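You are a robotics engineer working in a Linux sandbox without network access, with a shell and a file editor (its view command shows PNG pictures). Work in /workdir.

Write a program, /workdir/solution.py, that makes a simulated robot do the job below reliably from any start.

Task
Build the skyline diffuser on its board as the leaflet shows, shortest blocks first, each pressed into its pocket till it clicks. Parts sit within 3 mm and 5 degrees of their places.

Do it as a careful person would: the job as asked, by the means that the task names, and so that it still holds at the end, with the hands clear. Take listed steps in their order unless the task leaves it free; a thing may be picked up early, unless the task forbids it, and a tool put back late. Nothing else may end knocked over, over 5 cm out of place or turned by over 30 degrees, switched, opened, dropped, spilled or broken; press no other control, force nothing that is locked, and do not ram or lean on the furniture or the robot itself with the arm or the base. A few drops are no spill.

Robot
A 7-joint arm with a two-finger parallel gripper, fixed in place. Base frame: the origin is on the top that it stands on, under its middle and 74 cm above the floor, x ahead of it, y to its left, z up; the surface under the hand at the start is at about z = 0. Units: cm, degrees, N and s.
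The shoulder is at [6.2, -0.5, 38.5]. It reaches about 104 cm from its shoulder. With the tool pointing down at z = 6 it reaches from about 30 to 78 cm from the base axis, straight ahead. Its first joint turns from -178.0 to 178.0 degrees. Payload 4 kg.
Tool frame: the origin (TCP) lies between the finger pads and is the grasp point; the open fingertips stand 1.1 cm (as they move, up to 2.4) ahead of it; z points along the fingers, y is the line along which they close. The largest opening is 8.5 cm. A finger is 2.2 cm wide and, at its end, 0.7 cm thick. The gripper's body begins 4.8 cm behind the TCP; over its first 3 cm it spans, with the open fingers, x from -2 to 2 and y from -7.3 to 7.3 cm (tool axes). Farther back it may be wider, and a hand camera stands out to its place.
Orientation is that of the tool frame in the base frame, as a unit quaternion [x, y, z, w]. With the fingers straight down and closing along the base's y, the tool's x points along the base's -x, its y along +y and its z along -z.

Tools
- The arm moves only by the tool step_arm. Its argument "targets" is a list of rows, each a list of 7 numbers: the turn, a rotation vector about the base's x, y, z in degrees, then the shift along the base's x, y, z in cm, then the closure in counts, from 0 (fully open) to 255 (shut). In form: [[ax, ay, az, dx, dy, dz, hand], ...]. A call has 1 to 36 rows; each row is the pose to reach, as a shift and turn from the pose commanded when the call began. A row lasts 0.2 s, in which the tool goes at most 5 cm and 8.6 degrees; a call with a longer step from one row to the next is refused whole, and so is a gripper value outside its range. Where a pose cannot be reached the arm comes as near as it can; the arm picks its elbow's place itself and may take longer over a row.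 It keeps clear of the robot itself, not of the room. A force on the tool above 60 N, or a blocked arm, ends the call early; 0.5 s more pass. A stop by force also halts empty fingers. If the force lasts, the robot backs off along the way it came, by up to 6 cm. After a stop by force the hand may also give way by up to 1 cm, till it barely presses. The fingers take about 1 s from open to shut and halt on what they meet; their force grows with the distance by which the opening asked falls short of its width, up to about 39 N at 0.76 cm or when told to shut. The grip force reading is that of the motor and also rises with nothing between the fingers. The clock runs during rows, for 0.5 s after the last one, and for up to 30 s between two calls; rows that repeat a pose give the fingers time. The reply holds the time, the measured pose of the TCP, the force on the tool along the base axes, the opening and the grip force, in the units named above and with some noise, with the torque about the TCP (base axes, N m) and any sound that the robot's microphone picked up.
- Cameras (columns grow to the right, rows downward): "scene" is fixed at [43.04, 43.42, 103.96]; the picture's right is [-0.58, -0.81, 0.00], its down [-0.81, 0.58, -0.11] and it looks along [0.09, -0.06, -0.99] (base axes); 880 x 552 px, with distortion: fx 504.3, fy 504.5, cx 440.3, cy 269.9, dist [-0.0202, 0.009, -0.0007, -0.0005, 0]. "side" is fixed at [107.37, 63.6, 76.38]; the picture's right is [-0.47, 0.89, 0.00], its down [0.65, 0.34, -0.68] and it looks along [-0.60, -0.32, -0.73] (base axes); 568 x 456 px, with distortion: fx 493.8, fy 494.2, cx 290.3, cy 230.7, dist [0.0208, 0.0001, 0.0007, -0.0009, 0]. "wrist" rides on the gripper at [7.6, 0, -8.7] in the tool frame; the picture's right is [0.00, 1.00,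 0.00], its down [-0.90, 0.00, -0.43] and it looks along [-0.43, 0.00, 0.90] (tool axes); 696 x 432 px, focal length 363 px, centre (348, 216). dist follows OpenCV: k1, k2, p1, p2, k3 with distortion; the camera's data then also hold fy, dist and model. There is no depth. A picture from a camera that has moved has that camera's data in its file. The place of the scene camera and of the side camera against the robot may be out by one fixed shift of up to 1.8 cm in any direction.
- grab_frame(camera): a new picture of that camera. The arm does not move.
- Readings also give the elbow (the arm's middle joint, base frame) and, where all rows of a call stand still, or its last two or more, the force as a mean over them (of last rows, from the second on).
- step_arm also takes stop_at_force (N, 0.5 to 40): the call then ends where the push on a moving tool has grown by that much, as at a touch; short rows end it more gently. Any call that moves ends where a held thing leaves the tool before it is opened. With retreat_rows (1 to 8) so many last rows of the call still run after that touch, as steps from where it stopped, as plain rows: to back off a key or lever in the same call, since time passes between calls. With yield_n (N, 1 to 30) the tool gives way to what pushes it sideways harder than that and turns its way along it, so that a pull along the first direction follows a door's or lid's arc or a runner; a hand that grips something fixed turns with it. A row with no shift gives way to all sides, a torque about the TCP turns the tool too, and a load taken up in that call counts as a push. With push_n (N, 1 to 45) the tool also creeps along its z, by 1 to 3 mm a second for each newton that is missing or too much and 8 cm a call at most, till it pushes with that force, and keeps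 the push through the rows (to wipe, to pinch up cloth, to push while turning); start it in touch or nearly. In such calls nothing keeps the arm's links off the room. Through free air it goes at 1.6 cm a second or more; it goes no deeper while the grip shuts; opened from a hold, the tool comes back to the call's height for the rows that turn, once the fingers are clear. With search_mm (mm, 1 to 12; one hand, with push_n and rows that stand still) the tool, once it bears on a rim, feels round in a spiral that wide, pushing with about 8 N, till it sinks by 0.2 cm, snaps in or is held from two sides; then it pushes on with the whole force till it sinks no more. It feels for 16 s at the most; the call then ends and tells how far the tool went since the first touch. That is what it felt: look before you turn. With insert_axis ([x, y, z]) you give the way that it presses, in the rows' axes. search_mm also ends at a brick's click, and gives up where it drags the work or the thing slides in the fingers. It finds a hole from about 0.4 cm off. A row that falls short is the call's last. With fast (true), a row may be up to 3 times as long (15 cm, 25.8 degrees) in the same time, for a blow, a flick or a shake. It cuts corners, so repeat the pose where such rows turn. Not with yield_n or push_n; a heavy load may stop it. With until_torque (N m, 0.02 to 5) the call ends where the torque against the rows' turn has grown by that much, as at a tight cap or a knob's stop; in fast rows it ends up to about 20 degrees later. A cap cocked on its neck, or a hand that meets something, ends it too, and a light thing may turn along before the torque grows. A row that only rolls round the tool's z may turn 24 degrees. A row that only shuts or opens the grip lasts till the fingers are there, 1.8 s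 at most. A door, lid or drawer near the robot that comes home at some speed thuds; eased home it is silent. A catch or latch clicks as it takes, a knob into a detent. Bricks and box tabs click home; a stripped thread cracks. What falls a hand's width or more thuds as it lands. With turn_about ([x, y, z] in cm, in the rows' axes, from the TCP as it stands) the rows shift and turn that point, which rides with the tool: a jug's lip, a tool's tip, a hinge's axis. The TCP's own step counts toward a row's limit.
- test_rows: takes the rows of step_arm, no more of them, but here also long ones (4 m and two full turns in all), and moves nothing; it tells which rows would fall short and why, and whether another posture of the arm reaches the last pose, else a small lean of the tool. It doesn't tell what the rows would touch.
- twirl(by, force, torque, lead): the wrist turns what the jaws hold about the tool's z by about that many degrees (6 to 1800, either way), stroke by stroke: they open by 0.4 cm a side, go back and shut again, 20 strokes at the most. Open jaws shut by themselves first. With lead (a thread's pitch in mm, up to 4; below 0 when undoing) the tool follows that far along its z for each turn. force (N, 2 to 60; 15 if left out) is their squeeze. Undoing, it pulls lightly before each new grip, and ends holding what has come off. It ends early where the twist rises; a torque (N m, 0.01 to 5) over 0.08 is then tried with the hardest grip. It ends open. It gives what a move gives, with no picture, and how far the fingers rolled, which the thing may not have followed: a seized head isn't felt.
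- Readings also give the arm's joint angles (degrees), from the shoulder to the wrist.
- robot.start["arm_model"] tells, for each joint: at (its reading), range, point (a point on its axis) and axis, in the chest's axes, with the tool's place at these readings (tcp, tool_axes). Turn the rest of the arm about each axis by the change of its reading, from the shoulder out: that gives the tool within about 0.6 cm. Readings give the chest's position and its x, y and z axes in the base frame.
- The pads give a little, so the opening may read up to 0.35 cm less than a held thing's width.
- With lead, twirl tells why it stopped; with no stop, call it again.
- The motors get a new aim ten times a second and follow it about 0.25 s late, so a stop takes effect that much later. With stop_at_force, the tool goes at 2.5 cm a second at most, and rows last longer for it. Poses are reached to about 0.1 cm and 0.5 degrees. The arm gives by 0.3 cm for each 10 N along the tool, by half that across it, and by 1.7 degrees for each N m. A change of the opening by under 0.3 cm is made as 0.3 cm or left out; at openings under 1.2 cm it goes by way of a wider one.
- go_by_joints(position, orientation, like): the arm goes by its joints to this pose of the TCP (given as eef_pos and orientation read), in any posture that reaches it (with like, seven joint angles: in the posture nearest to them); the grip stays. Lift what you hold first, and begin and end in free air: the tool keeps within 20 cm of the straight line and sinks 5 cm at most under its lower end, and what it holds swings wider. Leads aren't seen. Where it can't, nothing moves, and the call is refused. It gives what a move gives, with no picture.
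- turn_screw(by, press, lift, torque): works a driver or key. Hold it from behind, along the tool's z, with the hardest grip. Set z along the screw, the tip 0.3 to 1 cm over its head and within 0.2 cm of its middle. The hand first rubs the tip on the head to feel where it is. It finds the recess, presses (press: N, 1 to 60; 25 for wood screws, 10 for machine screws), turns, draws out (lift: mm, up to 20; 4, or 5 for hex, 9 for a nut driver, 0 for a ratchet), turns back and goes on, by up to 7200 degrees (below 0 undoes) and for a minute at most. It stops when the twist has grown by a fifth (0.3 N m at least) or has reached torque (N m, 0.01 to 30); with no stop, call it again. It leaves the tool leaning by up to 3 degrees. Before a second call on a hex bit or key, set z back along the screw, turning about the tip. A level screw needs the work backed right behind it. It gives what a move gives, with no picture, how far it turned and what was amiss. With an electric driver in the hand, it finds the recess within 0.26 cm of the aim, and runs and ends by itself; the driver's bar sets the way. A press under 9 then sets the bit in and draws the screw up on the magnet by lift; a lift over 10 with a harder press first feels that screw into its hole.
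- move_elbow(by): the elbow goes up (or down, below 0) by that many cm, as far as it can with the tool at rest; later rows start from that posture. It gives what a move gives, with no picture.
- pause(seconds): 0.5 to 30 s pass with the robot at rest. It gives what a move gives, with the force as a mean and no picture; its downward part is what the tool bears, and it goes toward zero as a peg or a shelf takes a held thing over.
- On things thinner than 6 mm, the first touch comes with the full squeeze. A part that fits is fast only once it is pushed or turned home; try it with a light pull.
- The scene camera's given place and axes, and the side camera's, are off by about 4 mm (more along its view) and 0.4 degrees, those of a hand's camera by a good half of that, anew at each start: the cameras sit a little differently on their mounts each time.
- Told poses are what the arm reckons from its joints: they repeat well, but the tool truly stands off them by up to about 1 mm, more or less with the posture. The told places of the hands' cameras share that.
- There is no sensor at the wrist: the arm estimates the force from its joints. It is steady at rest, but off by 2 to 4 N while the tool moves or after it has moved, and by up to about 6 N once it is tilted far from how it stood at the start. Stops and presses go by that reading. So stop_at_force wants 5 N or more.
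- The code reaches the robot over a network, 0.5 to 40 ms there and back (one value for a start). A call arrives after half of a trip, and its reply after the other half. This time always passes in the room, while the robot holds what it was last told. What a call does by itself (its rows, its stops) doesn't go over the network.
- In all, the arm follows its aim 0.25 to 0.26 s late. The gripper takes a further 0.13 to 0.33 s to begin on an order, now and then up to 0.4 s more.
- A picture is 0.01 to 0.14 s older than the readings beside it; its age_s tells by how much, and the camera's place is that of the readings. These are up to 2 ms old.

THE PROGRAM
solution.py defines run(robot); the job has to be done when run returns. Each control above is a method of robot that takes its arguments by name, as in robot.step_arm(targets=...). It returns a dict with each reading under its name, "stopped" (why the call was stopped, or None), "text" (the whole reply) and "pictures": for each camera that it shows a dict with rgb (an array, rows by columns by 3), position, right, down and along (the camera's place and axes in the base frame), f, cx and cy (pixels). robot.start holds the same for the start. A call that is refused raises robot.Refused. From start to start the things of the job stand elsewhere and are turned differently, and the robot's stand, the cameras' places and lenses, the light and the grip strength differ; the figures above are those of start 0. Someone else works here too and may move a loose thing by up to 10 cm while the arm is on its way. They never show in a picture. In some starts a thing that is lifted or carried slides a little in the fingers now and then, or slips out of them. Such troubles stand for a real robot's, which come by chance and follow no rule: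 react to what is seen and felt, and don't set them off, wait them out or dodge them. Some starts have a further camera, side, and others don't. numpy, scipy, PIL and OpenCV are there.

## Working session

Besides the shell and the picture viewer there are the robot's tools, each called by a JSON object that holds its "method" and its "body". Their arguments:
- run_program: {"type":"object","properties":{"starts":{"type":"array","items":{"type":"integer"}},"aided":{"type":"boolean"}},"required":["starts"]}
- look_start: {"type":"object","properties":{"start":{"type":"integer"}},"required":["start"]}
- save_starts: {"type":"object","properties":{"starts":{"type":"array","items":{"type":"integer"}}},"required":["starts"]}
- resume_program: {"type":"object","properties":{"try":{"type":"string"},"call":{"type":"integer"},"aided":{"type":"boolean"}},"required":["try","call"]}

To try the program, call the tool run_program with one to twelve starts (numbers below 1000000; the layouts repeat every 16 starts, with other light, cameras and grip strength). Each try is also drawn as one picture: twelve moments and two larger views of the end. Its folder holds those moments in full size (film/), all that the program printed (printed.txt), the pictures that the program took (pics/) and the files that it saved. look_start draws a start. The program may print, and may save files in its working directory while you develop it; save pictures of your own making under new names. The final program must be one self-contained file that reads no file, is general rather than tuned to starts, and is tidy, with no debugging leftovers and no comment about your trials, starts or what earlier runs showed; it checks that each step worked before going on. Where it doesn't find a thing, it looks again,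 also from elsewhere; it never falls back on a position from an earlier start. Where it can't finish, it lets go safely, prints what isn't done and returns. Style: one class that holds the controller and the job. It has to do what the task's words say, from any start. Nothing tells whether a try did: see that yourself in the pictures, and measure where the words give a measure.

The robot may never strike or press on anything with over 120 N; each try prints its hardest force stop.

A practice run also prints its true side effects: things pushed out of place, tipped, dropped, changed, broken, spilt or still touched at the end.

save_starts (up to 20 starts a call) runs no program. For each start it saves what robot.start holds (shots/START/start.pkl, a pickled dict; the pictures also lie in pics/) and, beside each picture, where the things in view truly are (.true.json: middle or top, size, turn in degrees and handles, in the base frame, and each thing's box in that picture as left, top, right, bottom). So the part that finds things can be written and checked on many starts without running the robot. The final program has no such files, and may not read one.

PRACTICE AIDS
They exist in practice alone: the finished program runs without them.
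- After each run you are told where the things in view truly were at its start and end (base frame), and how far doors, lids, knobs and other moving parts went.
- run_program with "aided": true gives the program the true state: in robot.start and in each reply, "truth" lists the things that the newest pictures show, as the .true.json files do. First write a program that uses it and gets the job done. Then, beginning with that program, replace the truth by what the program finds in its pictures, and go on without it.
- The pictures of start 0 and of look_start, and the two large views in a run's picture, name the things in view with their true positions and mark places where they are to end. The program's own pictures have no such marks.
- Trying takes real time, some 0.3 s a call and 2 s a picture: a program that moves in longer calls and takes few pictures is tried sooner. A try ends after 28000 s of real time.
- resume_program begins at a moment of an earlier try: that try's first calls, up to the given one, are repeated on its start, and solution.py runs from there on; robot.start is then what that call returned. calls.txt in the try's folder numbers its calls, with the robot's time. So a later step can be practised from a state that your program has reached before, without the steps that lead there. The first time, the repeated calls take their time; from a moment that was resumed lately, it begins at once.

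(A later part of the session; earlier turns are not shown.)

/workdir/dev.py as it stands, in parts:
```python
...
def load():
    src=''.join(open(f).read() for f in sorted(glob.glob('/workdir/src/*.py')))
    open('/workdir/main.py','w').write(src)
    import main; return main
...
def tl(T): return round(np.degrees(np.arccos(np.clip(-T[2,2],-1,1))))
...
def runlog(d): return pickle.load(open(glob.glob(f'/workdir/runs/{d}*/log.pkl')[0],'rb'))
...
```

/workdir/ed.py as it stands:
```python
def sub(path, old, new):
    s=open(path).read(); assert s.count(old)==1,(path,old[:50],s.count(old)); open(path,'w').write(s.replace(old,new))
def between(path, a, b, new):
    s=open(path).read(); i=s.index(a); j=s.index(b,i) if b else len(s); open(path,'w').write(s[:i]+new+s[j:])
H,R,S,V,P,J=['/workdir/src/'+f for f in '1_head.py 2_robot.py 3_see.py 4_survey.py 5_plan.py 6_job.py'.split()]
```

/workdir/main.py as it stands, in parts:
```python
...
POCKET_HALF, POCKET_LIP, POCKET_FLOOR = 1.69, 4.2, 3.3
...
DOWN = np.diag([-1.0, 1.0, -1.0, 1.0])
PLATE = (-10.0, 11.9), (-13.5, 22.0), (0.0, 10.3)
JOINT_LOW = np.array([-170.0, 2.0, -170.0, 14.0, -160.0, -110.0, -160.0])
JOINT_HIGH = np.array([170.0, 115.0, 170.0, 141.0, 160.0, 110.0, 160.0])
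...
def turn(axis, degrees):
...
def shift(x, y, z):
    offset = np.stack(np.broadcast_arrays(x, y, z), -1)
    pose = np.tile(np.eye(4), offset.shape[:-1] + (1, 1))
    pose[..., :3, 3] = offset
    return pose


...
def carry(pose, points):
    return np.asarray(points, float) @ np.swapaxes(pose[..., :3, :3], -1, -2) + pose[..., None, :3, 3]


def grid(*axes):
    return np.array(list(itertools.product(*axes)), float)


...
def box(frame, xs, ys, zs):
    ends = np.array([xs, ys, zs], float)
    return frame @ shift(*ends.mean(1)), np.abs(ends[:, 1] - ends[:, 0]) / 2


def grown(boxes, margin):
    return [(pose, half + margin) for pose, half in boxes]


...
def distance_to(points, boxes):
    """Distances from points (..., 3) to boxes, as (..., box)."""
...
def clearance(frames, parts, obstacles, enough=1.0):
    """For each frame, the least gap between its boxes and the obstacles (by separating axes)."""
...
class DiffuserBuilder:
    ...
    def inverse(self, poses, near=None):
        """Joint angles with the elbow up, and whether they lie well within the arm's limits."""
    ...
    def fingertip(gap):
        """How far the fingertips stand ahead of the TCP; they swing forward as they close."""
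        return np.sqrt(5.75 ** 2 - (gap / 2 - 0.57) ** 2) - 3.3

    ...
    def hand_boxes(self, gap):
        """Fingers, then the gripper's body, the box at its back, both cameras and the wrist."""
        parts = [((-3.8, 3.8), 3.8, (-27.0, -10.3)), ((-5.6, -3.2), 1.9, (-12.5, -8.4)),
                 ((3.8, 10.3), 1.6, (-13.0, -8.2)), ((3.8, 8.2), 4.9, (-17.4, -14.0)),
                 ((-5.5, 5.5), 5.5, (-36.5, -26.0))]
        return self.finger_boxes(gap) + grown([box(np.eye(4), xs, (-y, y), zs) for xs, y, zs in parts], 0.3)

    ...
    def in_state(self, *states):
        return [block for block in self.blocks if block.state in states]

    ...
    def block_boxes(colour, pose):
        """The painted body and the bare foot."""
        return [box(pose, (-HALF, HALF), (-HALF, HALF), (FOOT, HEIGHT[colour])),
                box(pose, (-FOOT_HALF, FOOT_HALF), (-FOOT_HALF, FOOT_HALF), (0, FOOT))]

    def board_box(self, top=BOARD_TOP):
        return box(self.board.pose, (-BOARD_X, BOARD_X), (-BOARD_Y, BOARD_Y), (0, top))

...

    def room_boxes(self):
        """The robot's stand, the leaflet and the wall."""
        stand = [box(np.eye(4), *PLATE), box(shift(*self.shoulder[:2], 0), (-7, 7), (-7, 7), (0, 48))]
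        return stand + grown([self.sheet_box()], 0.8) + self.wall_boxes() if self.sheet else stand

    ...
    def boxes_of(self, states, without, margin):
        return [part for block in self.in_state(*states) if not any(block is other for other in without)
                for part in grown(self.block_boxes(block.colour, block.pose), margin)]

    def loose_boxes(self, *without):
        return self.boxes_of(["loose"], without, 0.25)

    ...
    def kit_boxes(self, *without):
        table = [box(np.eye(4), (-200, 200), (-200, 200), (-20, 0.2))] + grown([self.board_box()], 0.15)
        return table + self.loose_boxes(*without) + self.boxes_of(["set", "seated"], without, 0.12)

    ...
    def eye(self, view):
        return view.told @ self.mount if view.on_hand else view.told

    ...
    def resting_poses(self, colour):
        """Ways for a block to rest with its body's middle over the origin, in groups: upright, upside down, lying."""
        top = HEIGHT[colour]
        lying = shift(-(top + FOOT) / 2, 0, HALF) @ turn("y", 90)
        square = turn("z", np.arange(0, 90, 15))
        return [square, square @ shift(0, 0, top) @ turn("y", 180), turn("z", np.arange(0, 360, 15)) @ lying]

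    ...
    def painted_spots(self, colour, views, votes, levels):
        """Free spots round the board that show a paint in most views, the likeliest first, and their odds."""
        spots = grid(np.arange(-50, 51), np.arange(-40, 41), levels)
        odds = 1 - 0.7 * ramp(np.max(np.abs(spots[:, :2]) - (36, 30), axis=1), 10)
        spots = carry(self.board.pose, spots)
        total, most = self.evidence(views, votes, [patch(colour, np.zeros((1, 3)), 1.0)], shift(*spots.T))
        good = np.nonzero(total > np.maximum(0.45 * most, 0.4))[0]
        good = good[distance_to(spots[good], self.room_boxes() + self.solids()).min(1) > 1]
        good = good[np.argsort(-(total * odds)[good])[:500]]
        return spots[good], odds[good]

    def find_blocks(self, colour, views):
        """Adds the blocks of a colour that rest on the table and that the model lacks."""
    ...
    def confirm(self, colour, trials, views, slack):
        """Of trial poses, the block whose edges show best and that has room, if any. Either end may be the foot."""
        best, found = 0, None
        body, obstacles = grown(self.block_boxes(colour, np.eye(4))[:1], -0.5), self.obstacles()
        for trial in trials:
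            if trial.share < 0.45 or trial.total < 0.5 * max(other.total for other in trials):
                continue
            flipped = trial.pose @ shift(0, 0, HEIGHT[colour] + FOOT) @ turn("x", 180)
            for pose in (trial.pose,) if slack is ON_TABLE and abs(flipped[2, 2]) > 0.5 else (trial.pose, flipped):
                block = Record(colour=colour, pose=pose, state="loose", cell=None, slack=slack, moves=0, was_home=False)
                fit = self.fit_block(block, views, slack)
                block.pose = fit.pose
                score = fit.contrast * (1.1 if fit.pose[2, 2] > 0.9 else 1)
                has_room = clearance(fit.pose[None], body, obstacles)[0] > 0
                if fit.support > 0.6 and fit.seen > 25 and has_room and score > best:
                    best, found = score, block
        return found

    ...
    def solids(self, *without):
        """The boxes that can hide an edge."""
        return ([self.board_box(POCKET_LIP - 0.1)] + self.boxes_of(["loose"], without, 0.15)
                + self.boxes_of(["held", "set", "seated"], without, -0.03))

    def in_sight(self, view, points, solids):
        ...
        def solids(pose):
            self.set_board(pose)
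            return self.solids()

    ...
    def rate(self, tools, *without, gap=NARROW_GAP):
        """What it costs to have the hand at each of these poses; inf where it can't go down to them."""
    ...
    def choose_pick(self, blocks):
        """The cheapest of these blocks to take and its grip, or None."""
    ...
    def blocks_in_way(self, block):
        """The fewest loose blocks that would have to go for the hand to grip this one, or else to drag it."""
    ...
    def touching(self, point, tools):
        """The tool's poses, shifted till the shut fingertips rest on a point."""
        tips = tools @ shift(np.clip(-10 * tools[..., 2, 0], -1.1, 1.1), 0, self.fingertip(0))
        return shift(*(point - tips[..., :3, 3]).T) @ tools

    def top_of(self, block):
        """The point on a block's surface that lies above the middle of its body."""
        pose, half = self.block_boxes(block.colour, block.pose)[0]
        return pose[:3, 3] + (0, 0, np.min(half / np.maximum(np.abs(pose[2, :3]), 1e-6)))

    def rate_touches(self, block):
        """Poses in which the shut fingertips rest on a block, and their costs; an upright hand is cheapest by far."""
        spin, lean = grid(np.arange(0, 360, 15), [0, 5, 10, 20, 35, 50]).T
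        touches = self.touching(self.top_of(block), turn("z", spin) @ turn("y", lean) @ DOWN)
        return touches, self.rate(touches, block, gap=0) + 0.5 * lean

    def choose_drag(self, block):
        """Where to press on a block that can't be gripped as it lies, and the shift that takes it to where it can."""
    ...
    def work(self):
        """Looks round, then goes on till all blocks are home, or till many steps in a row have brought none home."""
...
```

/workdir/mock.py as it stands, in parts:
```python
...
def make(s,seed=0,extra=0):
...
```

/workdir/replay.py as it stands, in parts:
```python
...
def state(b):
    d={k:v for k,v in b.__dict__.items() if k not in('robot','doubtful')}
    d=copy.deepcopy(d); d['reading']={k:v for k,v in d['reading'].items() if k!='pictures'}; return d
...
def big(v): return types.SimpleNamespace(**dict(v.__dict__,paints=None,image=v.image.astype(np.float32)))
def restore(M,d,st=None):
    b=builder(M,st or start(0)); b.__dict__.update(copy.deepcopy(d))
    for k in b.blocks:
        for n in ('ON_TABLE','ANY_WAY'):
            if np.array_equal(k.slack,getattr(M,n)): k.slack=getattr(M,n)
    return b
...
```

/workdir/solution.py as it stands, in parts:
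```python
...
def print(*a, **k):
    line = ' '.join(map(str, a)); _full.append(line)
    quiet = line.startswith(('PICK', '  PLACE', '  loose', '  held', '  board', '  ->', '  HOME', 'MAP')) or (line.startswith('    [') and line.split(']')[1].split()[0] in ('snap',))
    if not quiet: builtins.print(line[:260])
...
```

View /workdir/v/a.png

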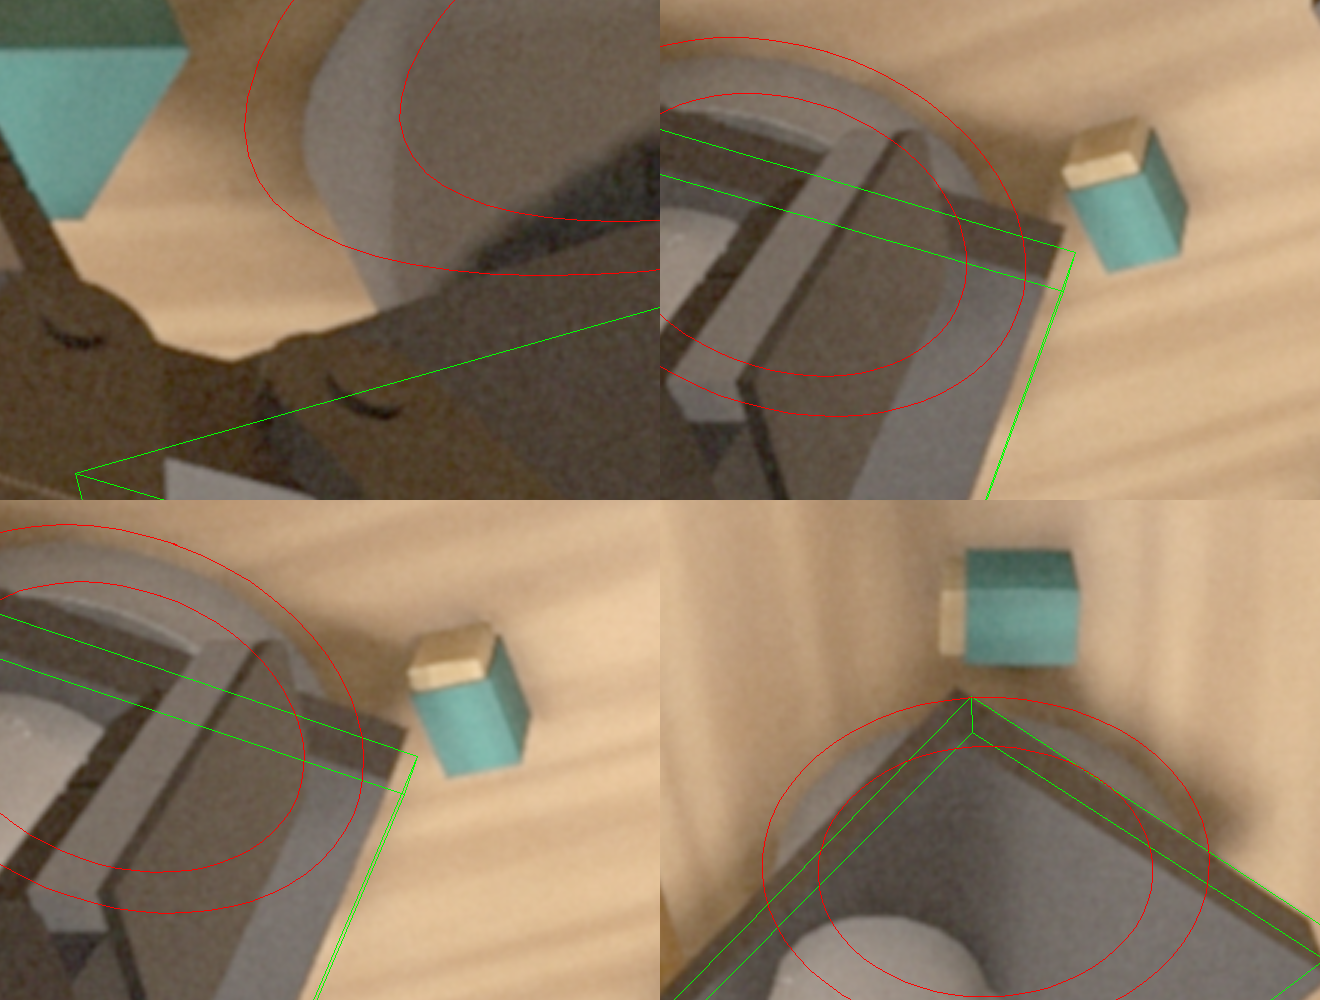

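```bash
cd /workdir && python replay.py 018_start70023 take_stock 470 && python - <<'E'
from ed import *
sub(H,'''PLATE = (-10.0, 11.9), (-13.5, 22.0), (0.0, 10.3)
''','''PLATE_X, PLATE_Y, PLATE_Z = (-10.0, 11.9), (-13.5, 22.0), (6.5, 10.3)  # it overhangs the stand's foot
''')
sub(R,'''    def room_boxes(self):
        """The robot's stand, the leaflet and the wall."""
        stand = [box(np.eye(4), *PLATE), box(shift(*self.shoulder[:2], 0), (-7, 7), (-7, 7), (0, 48))]
''','''    def room_boxes(self, for_hand=True):
        """The robot's stand, the leaflet and the wall. A block may lie under the plate, but the hand keeps out."""
        stand = [box(np.eye(4), PLATE_X, PLATE_Y, (0, PLATE_Z[1]) if for_hand else PLATE_Z),
                 box(shift(*self.shoulder[:2], 0), (-7, 7), (-7, 7), (0, 48))]
''')
sub(S,'''self.room_boxes() + self.solids()).min(1) > 1]''','''self.room_boxes(for_hand=False) + self.solids()).min(1) > 1]''')
sub(S,'''        body, obstacles = grown(self.block_boxes(colour, np.eye(4))[:1], -0.5), self.obstacles()
''','''        body = grown(self.block_boxes(colour, np.eye(4))[:1], -0.5)
        obstacles = self.room_boxes(for_hand=False) + self.kit_boxes()
''')
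sub(S,'''        return ([self.board_box(POCKET_LIP - 0.1)] + self.boxes_of(["loose"], without, 0.15)
                + self.boxes_of(["held", "set", "seated"], without, -0.03))
''','''        return ([self.board_box(POCKET_LIP - 0.1), box(np.eye(4), PLATE_X, PLATE_Y, PLATE_Z)]
                + self.boxes_of(["loose"], without, 0.15) + self.boxes_of(["held", "set", "seated"], without, -0.03))
''')
E
cat > t39.py <<'E'
from replay import *
M=load()
S=pickle.load(open('snap/018_start70023_take_stock.pkl','rb'))
for run,i,st,a,tr in S[-2:]:
    b=restore(M,st,runlog(run)[0]); V=[big(v) for v in a[0]]
    b.blocks=b.in_state('held','set','seated')
    for c in reversed(M.HEIGHT): b.find_blocks(c,V)
    k=[k for k in b.in_state('loose') if k.colour=='teal']
    print(i,len(b.blocks),[(M.carry(x.pose,[(0,0,3)])[0],x.pose[:3,2]) for x in k])
    if k:
        k=k[0]; T,c=b.rate_touches(k); print('touches',np.isfinite(c).sum(),c.min()); pickle.dump(state(b),open('snap/under.pkl','wb'))
        print(b.choose_pick([k]),len(b.blocks_in_way(k)))
        try: t,w=b.choose_drag(k); print(tl(t),t[:3,3],t[:3,2],w)
        except RuntimeError as e: print(e)
        j,f=b.inverse(T); cl=M.clearance(T,b.hand_boxes(0),b.obstacles(k)); print('ik',f.sum(),'clear',(cl>.1).sum(),'both',(f&(cl>.1)).sum())
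        print(np.c_[j,cl,[tl(t) for t in T]][cl>.1].round(1)[:12])
E
python t39.py
```

```text
018_start70023 5
399 15 [(array([ 10.91, -14.9 ,   1.9 ]), array([-0.79, -0.61, -0.  ]))]
touches 0 inf
None 0
the hand can't get at the teal block
ik 14 clear 6 both 1
[[-102.2   63.1    0.   116.7  -17.8   50.2  179.9    0.1   50. ]
 [ -92.8   63.1    0.   113.6  -11.6   53.1  179.2    0.2   50. ]
 [ -83.6   63.3    0.   111.7   -6.    55.   179.3    0.3   50. ]
 [ -74.5   63.3    0.   110.9   -0.5   55.7  179.9    0.2   50. ]
 [ -65.3   63.3    0.   111.5    4.9   55.3 -179.4    0.1   50. ]
 [ -37.3   63.1    0.   120.  -156.7  -47.1   -1.6    0.1   50. ]]
410 15 [(array([ 10.89, -14.93,   1.9 ]), array([-0.79, -0.62, -0.  ]))]
touches 0 inf
None 0
the hand can't get at the teal block
ik 14 clear 7 both 1
[[-102.2   63.1    0.   116.7  -17.7   50.2  179.9    0.2   50. ]
 [ -92.9   63.1    0.   113.6  -11.6   53.2  179.1    0.2   50. ]
 [ -83.6   63.3    0.   111.6   -5.9   55.1  179.3    0.4   50. ]
 [ -74.5   63.3    0.   110.9   -0.5   55.8  179.9    0.2   50. ]
 [ -65.3   63.3    0.   111.4    5.    55.3 -179.4    0.2   50. ]
 [ -56.1   63.2    0.   113.2   10.6   53.6 -179.1    0.1   50. ]
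 [ -37.3   63.1    0.   120.  -156.6  -47.1   -1.6    0.1   50. ]]
```

```bash
cd /workdir && python - <<'E'
from ed import *
between(P,'    def touching(self','    def top_of','''    def touching(self, points, tools):
        """The tool's poses, shifted till the lowest part of the shut fingertips rests on the points."""
        lowest = np.clip(-10 * tools[..., 2, :2], (-1.1, -0.75), (1.1, 0.75))
        tips = tools @ shift(*lowest.T, self.fingertip(0))
        return shift(*(points - tips[..., :3, 3]).T) @ tools

''')
between(P,'    def rate_touches(self','        angle, length = grid(','''    def rate_touches(self, block, offsets=(0,)):
        """Poses in which the shut fingertips rest on a block, so far off its middle, and their costs; the best
        come first. An upright hand is cheapest by far."""
        spin, lean, roll, offset = grid(range(0, 360, 15), [0, 5, 10, 20, 30, 40, 50], [0, 45, -45, 180], offsets).T
        points = self.top_of(block) + offset[:, None] * turn("z", spin)[:, :3, 0]
        touches = self.touching(points, turn("z", spin) @ turn("y", lean) @ turn("z", roll) @ DOWN)
        costs = self.rate(touches, block, gap=0) + 0.5 * lean + offset
        best = np.argsort(costs)[:300]
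        return touches[best], costs[best]

    def choose_drag(self, block):
        """Where to press on a block that can't be gripped as it lies, and the shift that takes it to where it can."""
        touches, costs = self.rate_touches(block, (0, 1.3))
''')
E
python t39.py | grep -v "^ \[\|^\[\["; cat > t40.py <<'E'
from mock import *
import io,contextlib
rng=np.random.default_rng(int(sys.argv[1]))
for n in range(14):
    s=int(rng.choice([7,5,11,4,1,2])); b=make(s,0,0)
    k=min(b.blocks,key=lambda k:M.distance_to(k.pose[:3,3],b.room_boxes()[:1])[0]+rng.uniform(0,4))
    for _ in range(5000):
        g=b.resting_poses(k.colour)[0 if k.pose[2,2]>.5 else 2]
        xy=k.pose[:2,3]+rng.uniform(-11,11,2); p=M.shift(*xy,0)@M.turn('z',rng.uniform(0,360))@g[0]
        if norm(xy-k.pose[:2,3])<12 and M.distance_to(np.r_[xy,2],b.room_boxes()[:1])[0]<5 and M.clearance(p[None],b.block_boxes(k.colour,np.eye(4)),b.room_boxes(False)+b.loose_boxes(k)+[b.board_box()])[0]>0: k.pose=p; break
    else: continue
    d=M.distance_to(np.r_[xy,2],b.room_boxes()[:1])[0]; up=k.pose[2,2]>.5
    f=io.StringIO(); t=time.time()
    with contextlib.redirect_stdout(f): b.work()
    import re
    print(s,k.colour,'up' if up else 'lying',xy.round(1),f'd{d:.1f}',len(b.in_state('seated')),f'{time.time()-t:.0f}s',re.findall(r'DRAG\S*',b.out),b.out.count('>T'),list(b.notes)[:1] or '',set(f.getvalue().splitlines()) or '',flush=True)
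E
timeout 550 python t40.py 0 > a.txt & sleep 2; timeout 550 python t40.py 1 > b.txt; wait; cat a.txt b.txt | cut -c1-220
```

```text
399 15 [(array([ 10.91, -14.9 ,   1.9 ]), array([-0.79, -0.61, -0.  ]))]
touches 7 31.54112397763056
None 0
20 [ 10.76 -16.3    6.46] [-0.09  0.33 -0.94] [ -0. -10.   0.]
ik 33 clear 8 both 8
410 15 [(array([ 10.89, -14.93,   1.9 ]), array([-0.79, -0.62, -0.  ]))]
touches 7 31.51311923117357
None 0
20 [ 10.74 -16.32   6.45] [-0.09  0.33 -0.94] [ 3.  -5.2  0. ]
ik 33 clear 8 both 8
2 black up [15.1 19.1] d3.2 15 14s [] 4  
4 yellow up [ 14.7 -14.4] d3.0 15 7s [] 2  
1 teal up [ 16.8 -10.4] d4.9 15 8s [] 3  
1 teal up [ 13.2 -15.5] d2.4 15 10s [] 3  
2 black up [16.2 16.6] d4.3 15 11s [] 4  
1 teal up [ 13.5 -17.2] d4.0 15 7s [] 2  
1 teal up [ 15.1 -10.5] d3.2 15 9s [] 3  
1 teal up [15.9 -9.3] d4.0 15 9s [] 3  
7 teal lying [  9.5 -16.8] d3.3 15 20s [] 7  
7 teal lying [  1.1 -15.9] d2.4 15 20s [] 7  
5 teal lying [ 12.2 -18.5] d5.0 15 14s [] 4  
1 teal up [ 15.1 -12.1] d3.2 15 10s [] 3  
11 black up [ 15.1 -12.8] d3.2 15 8s [] 2  
11 yellow up [ 10.  -15.2] d1.7 15 6s ['DRAGy20:10'] 1  
11 black up [ 14.6 -13.7] d2.8 15 8s [] 2  
4 yellow up [  9.2 -17.2] d3.7 15 4s [] 1  
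11 black up [16.8 -9.1] d4.9 15 7s [] 2  
7 teal lying [  7.2 -12.5] d0.0 6 12s [] 3  {"Looking again: the hand can't get at the teal block."}
7 teal lying [ 10.6 -13.1] d0.0 6 10s [] 3  {"Looking again: the hand can't get at the teal block."}
1 teal up [ 16.2 -12.8] d4.3 15 9s [] 3  
2 black up [16.1 15.2] d4.2 15 13s [] 4  
2 black up [12.8 24.1] d2.3 15 11s [] 4  
7 teal lying [ 13.4 -16.7] d3.6 15 18s [] 7  
4 yellow up [ 13.1 -15.8] d2.6 15 4s [] 1  
7 teal lying [  4.  -18.2] d4.7 15 23s [] 7  
4 yellow up [ 14.6 -17.1] d4.5 15 5s [] 1  
2 black up [ 9.6 26.6] d4.6 15 12s [] 4  
2 black up [13.8 26.1] d4.5 15 11s [] 4  
```

```bash
cd /workdir && cat mk.sh && ls && wc -l src/*.py && awk 'length>120 {print FILENAME": "FNR}' src/*.py && ./mk.sh && python -c "import ast;ast.parse(open('solution.py').read())" && tail -30 solution.py
```

```text
#!/bin/bash
cd /workdir; cat src/*.py > main.py
if [ "$1" = final ]; then cp main.py solution.py; else cat main.py tail.txt > solution.py; fi
python -c "import solution" && wc -l solution.py
a.txt
b.py
b.txt
base.txt
calls.py
dev.py
dump.py
e.py
ed.py
f1.pkl
f2.pkl
final_v1.py
ins.pkl
m2.py
main.py
mk.sh
mock.py
mont.py
off.py
pics
replay.py
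runs
sheets.pkl
short.sh
shots
snap
solution.py
src
src_v1
src_v2
src_v3
src_v4
start0
summ.sh
synth.py
t.py
t1.py
t10.py
t11.py
t12.py
t13.py
t14.py
t15.py
t16.py
t17.py
t18.py
t19.py
t2.py
t20.py
t21.py
t22.py
t23.py
t24.py
t25.py
t26.py
t27.py
t28.py
t29.py
t3.py
t30.py
t31.py
t32.py
t33.py
t34.py
t35.py
t36.py
t37.py
t38.py
t39.py
t4.py
t40.py
t5.py
t6.py
t7.py
t8.py
t9.py
tail.txt
v
  178 src/1_head.py
  320 src/2_robot.py
  423 src/3_see.py
  153 src/4_survey.py
  172 src/5_plan.py
  314 src/6_job.py
 1560 total
1639 solution.py
_wrap('choose_place', lambda s, r, t, **k: print('  PLACE', r[1] or (r[0][:3, 3], r[0][2, 2]), f'cpu {t:.1f}'))
_wrap('check_loose', lambda s, r, t, k, v: print(f"  loose {_last['block'].support:.2f}/{_last['block'].seen}", _err(s, k)))
_ch = DiffuserBuilder.check_held
def _check_held(s, view):
    g = s.grip; _ch(s, view); d = np.r_[difference(shift(0, 0, -1) @ inv(g) @ g @ shift(0, 0, 1), shift(0, 0, -1) @ inv(s.grip) @ g @ shift(0, 0, 1))]
    print(f"  held {_last['block'].support:.2f}/{_last['block'].seen} moved {d[[0,1,2,4]]}", _err(s, s.held))
DiffuserBuilder.check_held = _check_held
_cb = DiffuserBuilder.check_board
def _check_board(s, view):
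    p = s.board.pose
    try: _cb(s, view)
    finally: print(f"  board {_last['board'].support:.2f}/{_last['board'].seen} moved {np.r_[difference(p, s.board.pose)][[0, 1, 5]]}")
DiffuserBuilder.check_board = _check_board
_lg = DiffuserBuilder.let_go
def _let_go(s, state):
    k = s.held
    if state == 'set': print('  ->', state, 'z', round(k.pose[2, 3], 2))
    _lg(s, state)
DiffuserBuilder.let_go = _let_go
_wrap('press_home', lambda s, r, t, k, T: print('  HOME' if s.clicked else '  NO CLICK', k.cell))
_wrap('choose_drag', lambda s, r, t, k: print('DRAG', k.colour, k.pose[:3, 3], _tilt(r[0]), r[1], len(s.robot.log)))
_wrap('inspect', lambda s, r, t, c, v, p: print('INSPECT', c, p, s.missing(c), len(s.robot.log)))
def run(robot):
    rec = _Rec(robot); b = DiffuserBuilder(rec)
    try: b.build()
    except Exception: traceback.print_exc(file=__import__('sys').stdout)
    pass
    print('END t', b.reading['t'], 'calls', len(rec.log), 'seated', len(b.in_state('seated')))
    open('full.txt', 'w').write('\n'.join(_full))
    pickle.dump((dict(robot.start), rec.log), open('log.pkl', 'wb'))
```

{"method": "run_program", "body": {"starts": [70023,80001,80006]}}

```text
start 70023: the program ran to its end; ended at 1219 s after 745 calls; force stops 0; side effects: none; picture: runs/019_start70023/film.png
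truly, at the start (base frame, cm): diffuser board middle [32.2, -39.9, 2.2], turned 135.0 degrees; yellow block middle [32.8, -16.1, 1.8], turned 148.0 degrees; yellow block middle [60.0, -46.2, 1.8], turned 161.0 degrees; yellow block middle [24.6, -13.9, 1.8], turned 110.0 degrees; yellow block middle [33.8, -58.9, 1.8], turned 146.0 degrees; teal block middle [44.6, -47.8, 3.0], turned 111.0 degrees; teal block middle [10.5, -23.0, 1.9], turned 37.0 degrees; teal block middle [14.0, -38.1, 1.9], turned -39.0 degrees; red block middle [49.9, -42.8, 1.9], turned -67.0 degrees; red block middle [39.5, -53.2, 4.3], turned 137.0 degrees; red block middle [41.1, -25.3, 4.3], turned 107.0 degrees; red block middle [42.6, -63.1, 4.3], turned 125.0 degrees; black block middle [27.9, -20.7, 5.5], turned 142.0 degrees; black block middle [52.4, -55.8, 5.5], turned 141.0 degrees; black block middle [21.0, -31.9, 1.9], turned 20.0 degrees; black block middle [6.4, -30.4, 5.5], turned 110.0 degrees
truly, at the end (base frame, cm): diffuser board middle [32.3, -39.9, 2.2], turned 135.0 degrees; yellow block middle [28.9, -46.1, 5.1], turned 135.0 degrees; yellow block middle [28.9, -34.8, 5.1], turned 135.0 degrees; yellow block middle [40.2, -40.4, 5.1], turned 45.0 degrees; yellow block middle [34.5, -40.4, 5.1], turned 135.0 degrees; teal block middle [34.5, -34.8, 6.3], turned -45.0 degrees; teal block middle [34.5, -46.1, 6.3], turned -45.0 degrees; teal block middle [23.2, -40.4, 6.3], turned -135.0 degrees; red block middle [37.4, -37.6, 7.6], turned 135.0 degrees; red block middle [31.7, -48.9, 7.6], turned -45.0 degrees; red block middle [26.0, -37.6, 7.6], turned 135.0 degrees; red block middle [31.7, -37.6, 7.6], turned 45.0 degrees; black block middle [26.0, -43.2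, 8.8], turned -135.0 degrees; black block middle [31.7, -31.9, 8.8], turned 135.0 degrees; black block middle [37.4, -43.3, 8.8], turned -45.0 degrees; black block middle [31.7, -43.3, 8.8], turned -135.0 degrees
BOARD [ 32.32 -39.73] [ 0.06  0.26  0.01  0.29 -0.23 -0.01] 1.0 6 t 43.3
STOCK 15 views 6 cpu 6 [('b', [26.2, -29.8, 1.9], 0.0), ('r', [51.7, -46.6, 1.9], -0.0), ('t', [13.0, -21.0, 1.9], 0.0), ('t', [16.4, -39.9, 1.9], 0.0)] t 43.3
REFUSED go_by_joints it found no way there; nothing moved
REFUSED go_by_joints it found no way there; nothing moved
Looking again: the black block slipped out of the fingers.
    [580] stopped in row 1: the held thing left the tool; the commanded pose is now the measured one  F=[-1.1, -0.7, -0.4]  z=13.68
STOCK 15 views 3 cpu 1 [('b', [26.3, -29.8, 1.9], -0.0)] t 970.8
    [604] stopped in row 4: the held thing left the tool; the commanded pose is now the measured one  F=[-3.9, 0.1, -0.5]  z=21.85
Looking again: the black block slipped out of the fingers.
STOCK 15 views 3 cpu 1 [('b', [26.2, -29.8, 1.9], 0.0)] t 1004.2
The diffuser is built.
END t 1219.4 calls 745 seated 15

start 80001: the program ran to its end; ended at 1105 s after 676 calls; force stops 0; side effects: none; picture: runs/019_start80001/film.png
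truly, at the start (base frame, cm): diffuser board middle [44.1, -36.6, 2.2], turned 130.0 degrees; yellow block middle [45.3, -13.2, 1.8], turned 146.0 degrees; yellow block middle [71.2, -41.7, 1.8], turned -75.0 degrees; yellow block middle [27.6, -15.0, 1.8], turned 163.0 degrees; yellow block middle [42.9, -58.7, 1.8], turned 152.0 degrees; teal block middle [56.9, -44.7, 3.0], turned 127.0 degrees; teal block middle [22.5, -18.9, 3.0], turned 142.0 degrees; teal block middle [27.2, -43.7, 3.0], turned 103.0 degrees; red block middle [62.6, -39.7, 4.3], turned 113.0 degrees; red block middle [54.1, -50.7, 4.3], turned 140.0 degrees; red block middle [35.6, -23.3, 4.3], turned 128.0 degrees; red block middle [53.1, -61.6, 1.9], turned -98.0 degrees; black block middle [32.8, -7.6, 5.5], turned 117.0 degrees; black block middle [62.6, -50.9, 5.5], turned 143.0 degrees; black block middle [30.4, -28.1, 5.5], turned -168.0 degrees; black block middle [19.5, -26.2, 5.5], turned 124.0 degrees
truly, at the end (base frame, cm): diffuser board middle [44.1, -36.6, 2.2], turned 130.0 degrees; yellow block middle [40.2, -42.5, 5.1], turned -140.0 degrees; yellow block middle [46.4, -37.3, 5.1], turned 130.0 degrees; yellow block middle [52.0, -37.8, 5.1], turned -50.0 degrees; yellow block middle [41.2, -31.2, 5.1], turned 130.0 degrees; teal block middle [35.1, -36.4, 6.3], turned 40.0 degrees; teal block middle [45.9, -43.0, 6.3], turned 130.0 degrees; teal block middle [46.8, -31.7, 6.3], turned 40.0 degrees; red block middle [38.1, -33.8, 7.6], turned 130.0 degrees; red block middle [43.8, -34.3, 7.6], turned 40.0 degrees; red block middle [42.8, -45.6, 7.6], turned 130.0 degrees; red block middle [49.4, -34.8, 7.6], turned 130.0 degrees; black block middle [37.7, -39.4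, 8.8], turned 40.0 degrees; black block middle [44.2, -28.6, 8.8], turned 130.0 degrees; black block middle [48.9, -40.4, 8.8], turned 130.0 degrees; black block middle [43.3, -39.9, 8.8], turned -50.0 degrees
BOARD [ 44.22 -36.57] [-0.1   0.19  0.21  0.01 -0.08  0.13] 0.99 6 t 41.7
STOCK 15 views 6 cpu 6 [('r', [52.6, -65.8, 1.9], -0.0)] t 41.7
Looking again: the yellow block or a neighbour is not where it was.
STOCK 15 views 4 cpu 5 [('r', [52.6, -65.8, 1.9], -0.0)] t 78.8
    [245]   F=[-3.8, 3.6, 33.8]  z=11.69
    [458] stopped in row 6: the held thing left the tool; the commanded pose is now the measured one thud F=[-0.4, 1.8, 0.4]  z=24.22
Looking again: the black block slipped out of the fingers.
STOCK 15 views 3 cpu 2 [('b', [29.5, -24.7, 1.9], 0.0)] t 777.3
    [516] stopped in row 3: the held thing left the tool; the commanded pose is now the measured one  F=[-0.5, 2.8, 8.8]  z=13.71
Looking again: the black block slipped out of the fingers.
STOCK 15 views 3 cpu 1 [('b', [29.5, -24.7, 1.9], 0.0)] t 859.1
The diffuser is built.
END t 1104.7 calls 676 seated 15

start 80006: the program ran to its end; ended at 1042 s after 626 calls; force stops 0; side effects: none; picture: runs/019_start80006/film.png
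truly, at the start (base frame, cm): diffuser board middle [55.9, -6.0, 2.2], turned -177.0 degrees; yellow block middle [48.7, 9.2, 1.8], turned -74.0 degrees; yellow block middle [75.3, 7.1, 1.8], turned 171.0 degrees; yellow block middle [29.8, 1.1, 1.8], turned 172.0 degrees; yellow block middle [71.7, -14.9, 1.8], turned -175.0 degrees; teal block middle [73.0, -0.1, 3.0], turned 155.0 degrees; teal block middle [29.4, -10.2, 1.9], turned 126.0 degrees; teal block middle [40.2, -19.3, 3.0], turned 154.0 degrees; red block middle [62.0, 11.8, 4.3], turned 173.0 degrees; red block middle [72.9, -7.9, 4.3], turned -177.0 degrees; red block middle [40.6, 0.2, 4.3], turned -177.0 degrees; red block middle [82.5, -13.3, 4.3], turned -172.0 degrees; black block middle [29.5, 9.2, 5.5], turned 175.0 degrees; black block middle [79.1, -1.8, 5.5], turned 175.0 degrees; black block middle [41.8, -8.4, 5.5], turned 173.0 degrees; black block middle [30.9, -19.2, 5.5], turned 153.0 degrees
truly, at the end (base frame, cm): diffuser board middle [55.9, -6.0, 2.2], turned -177.0 degrees; yellow block middle [49.9, -5.2, 5.1], turned -87.0 degrees; yellow block middle [57.8, -4.7, 5.1], turned -177.0 degrees; yellow block middle [61.6, -0.5, 5.1], turned -87.0 degrees; yellow block middle [58.3, -12.7, 5.1], turned 3.0 degrees; teal block middle [50.3, -13.2, 6.3], turned -177.0 degrees; teal block middle [62.1, -8.5, 6.3], turned 3.0 degrees; teal block middle [53.6, -1.0, 6.3], turned 93.0 degrees; red block middle [53.9, -5.0, 7.6], turned 3.0 degrees; red block middle [50.1, -9.2, 7.6], turned -176.0 degrees; red block middle [62.3, -12.5, 7.6], turned 3.0 degrees; red block middle [57.6, -0.7, 7.6], turned -177.0 degrees; black block middle [61.8, -4.5, 8.8], turned 93.0 degrees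; black block middle [54.3, -12.9, 8.8], turned -87.0 degrees; black block middle [49.6, -1.2, 8.8], turned -177.0 degrees; black block middle [58.1, -8.7, 8.8], turned -87.0 degrees
BOARD [55.9  -6.11] [-0.18  0.3   0.12  0.06  0.26  0.18] 1.0 6 t 43.3
STOCK 15 views 6 cpu 6 [('t', [27.5, -7.8, 1.9], -0.0)] t 43.3
Looking again: the yellow block or a neighbour is not where it was.
STOCK 15 views 4 cpu 4 [('t', [26.0, -12.7, 1.9], -0.0)] t 79.1
Looking again: the teal block or a neighbour is not where it was.
STOCK 15 views 4 cpu 3 [('t', [27.6, -7.8, 2.0], -0.0)] t 474.8
    [400] stopped in row 3: the held thing left the tool; the commanded pose is now the measured one  F=[-2.3, -2.4, 3.3]  z=11.3
Looking again: the red block slipped out of the fingers.
STOCK 15 views 3 cpu 2 [] t 706.3
The diffuser is built.
END t 1042.0 calls 626 seated 15
```

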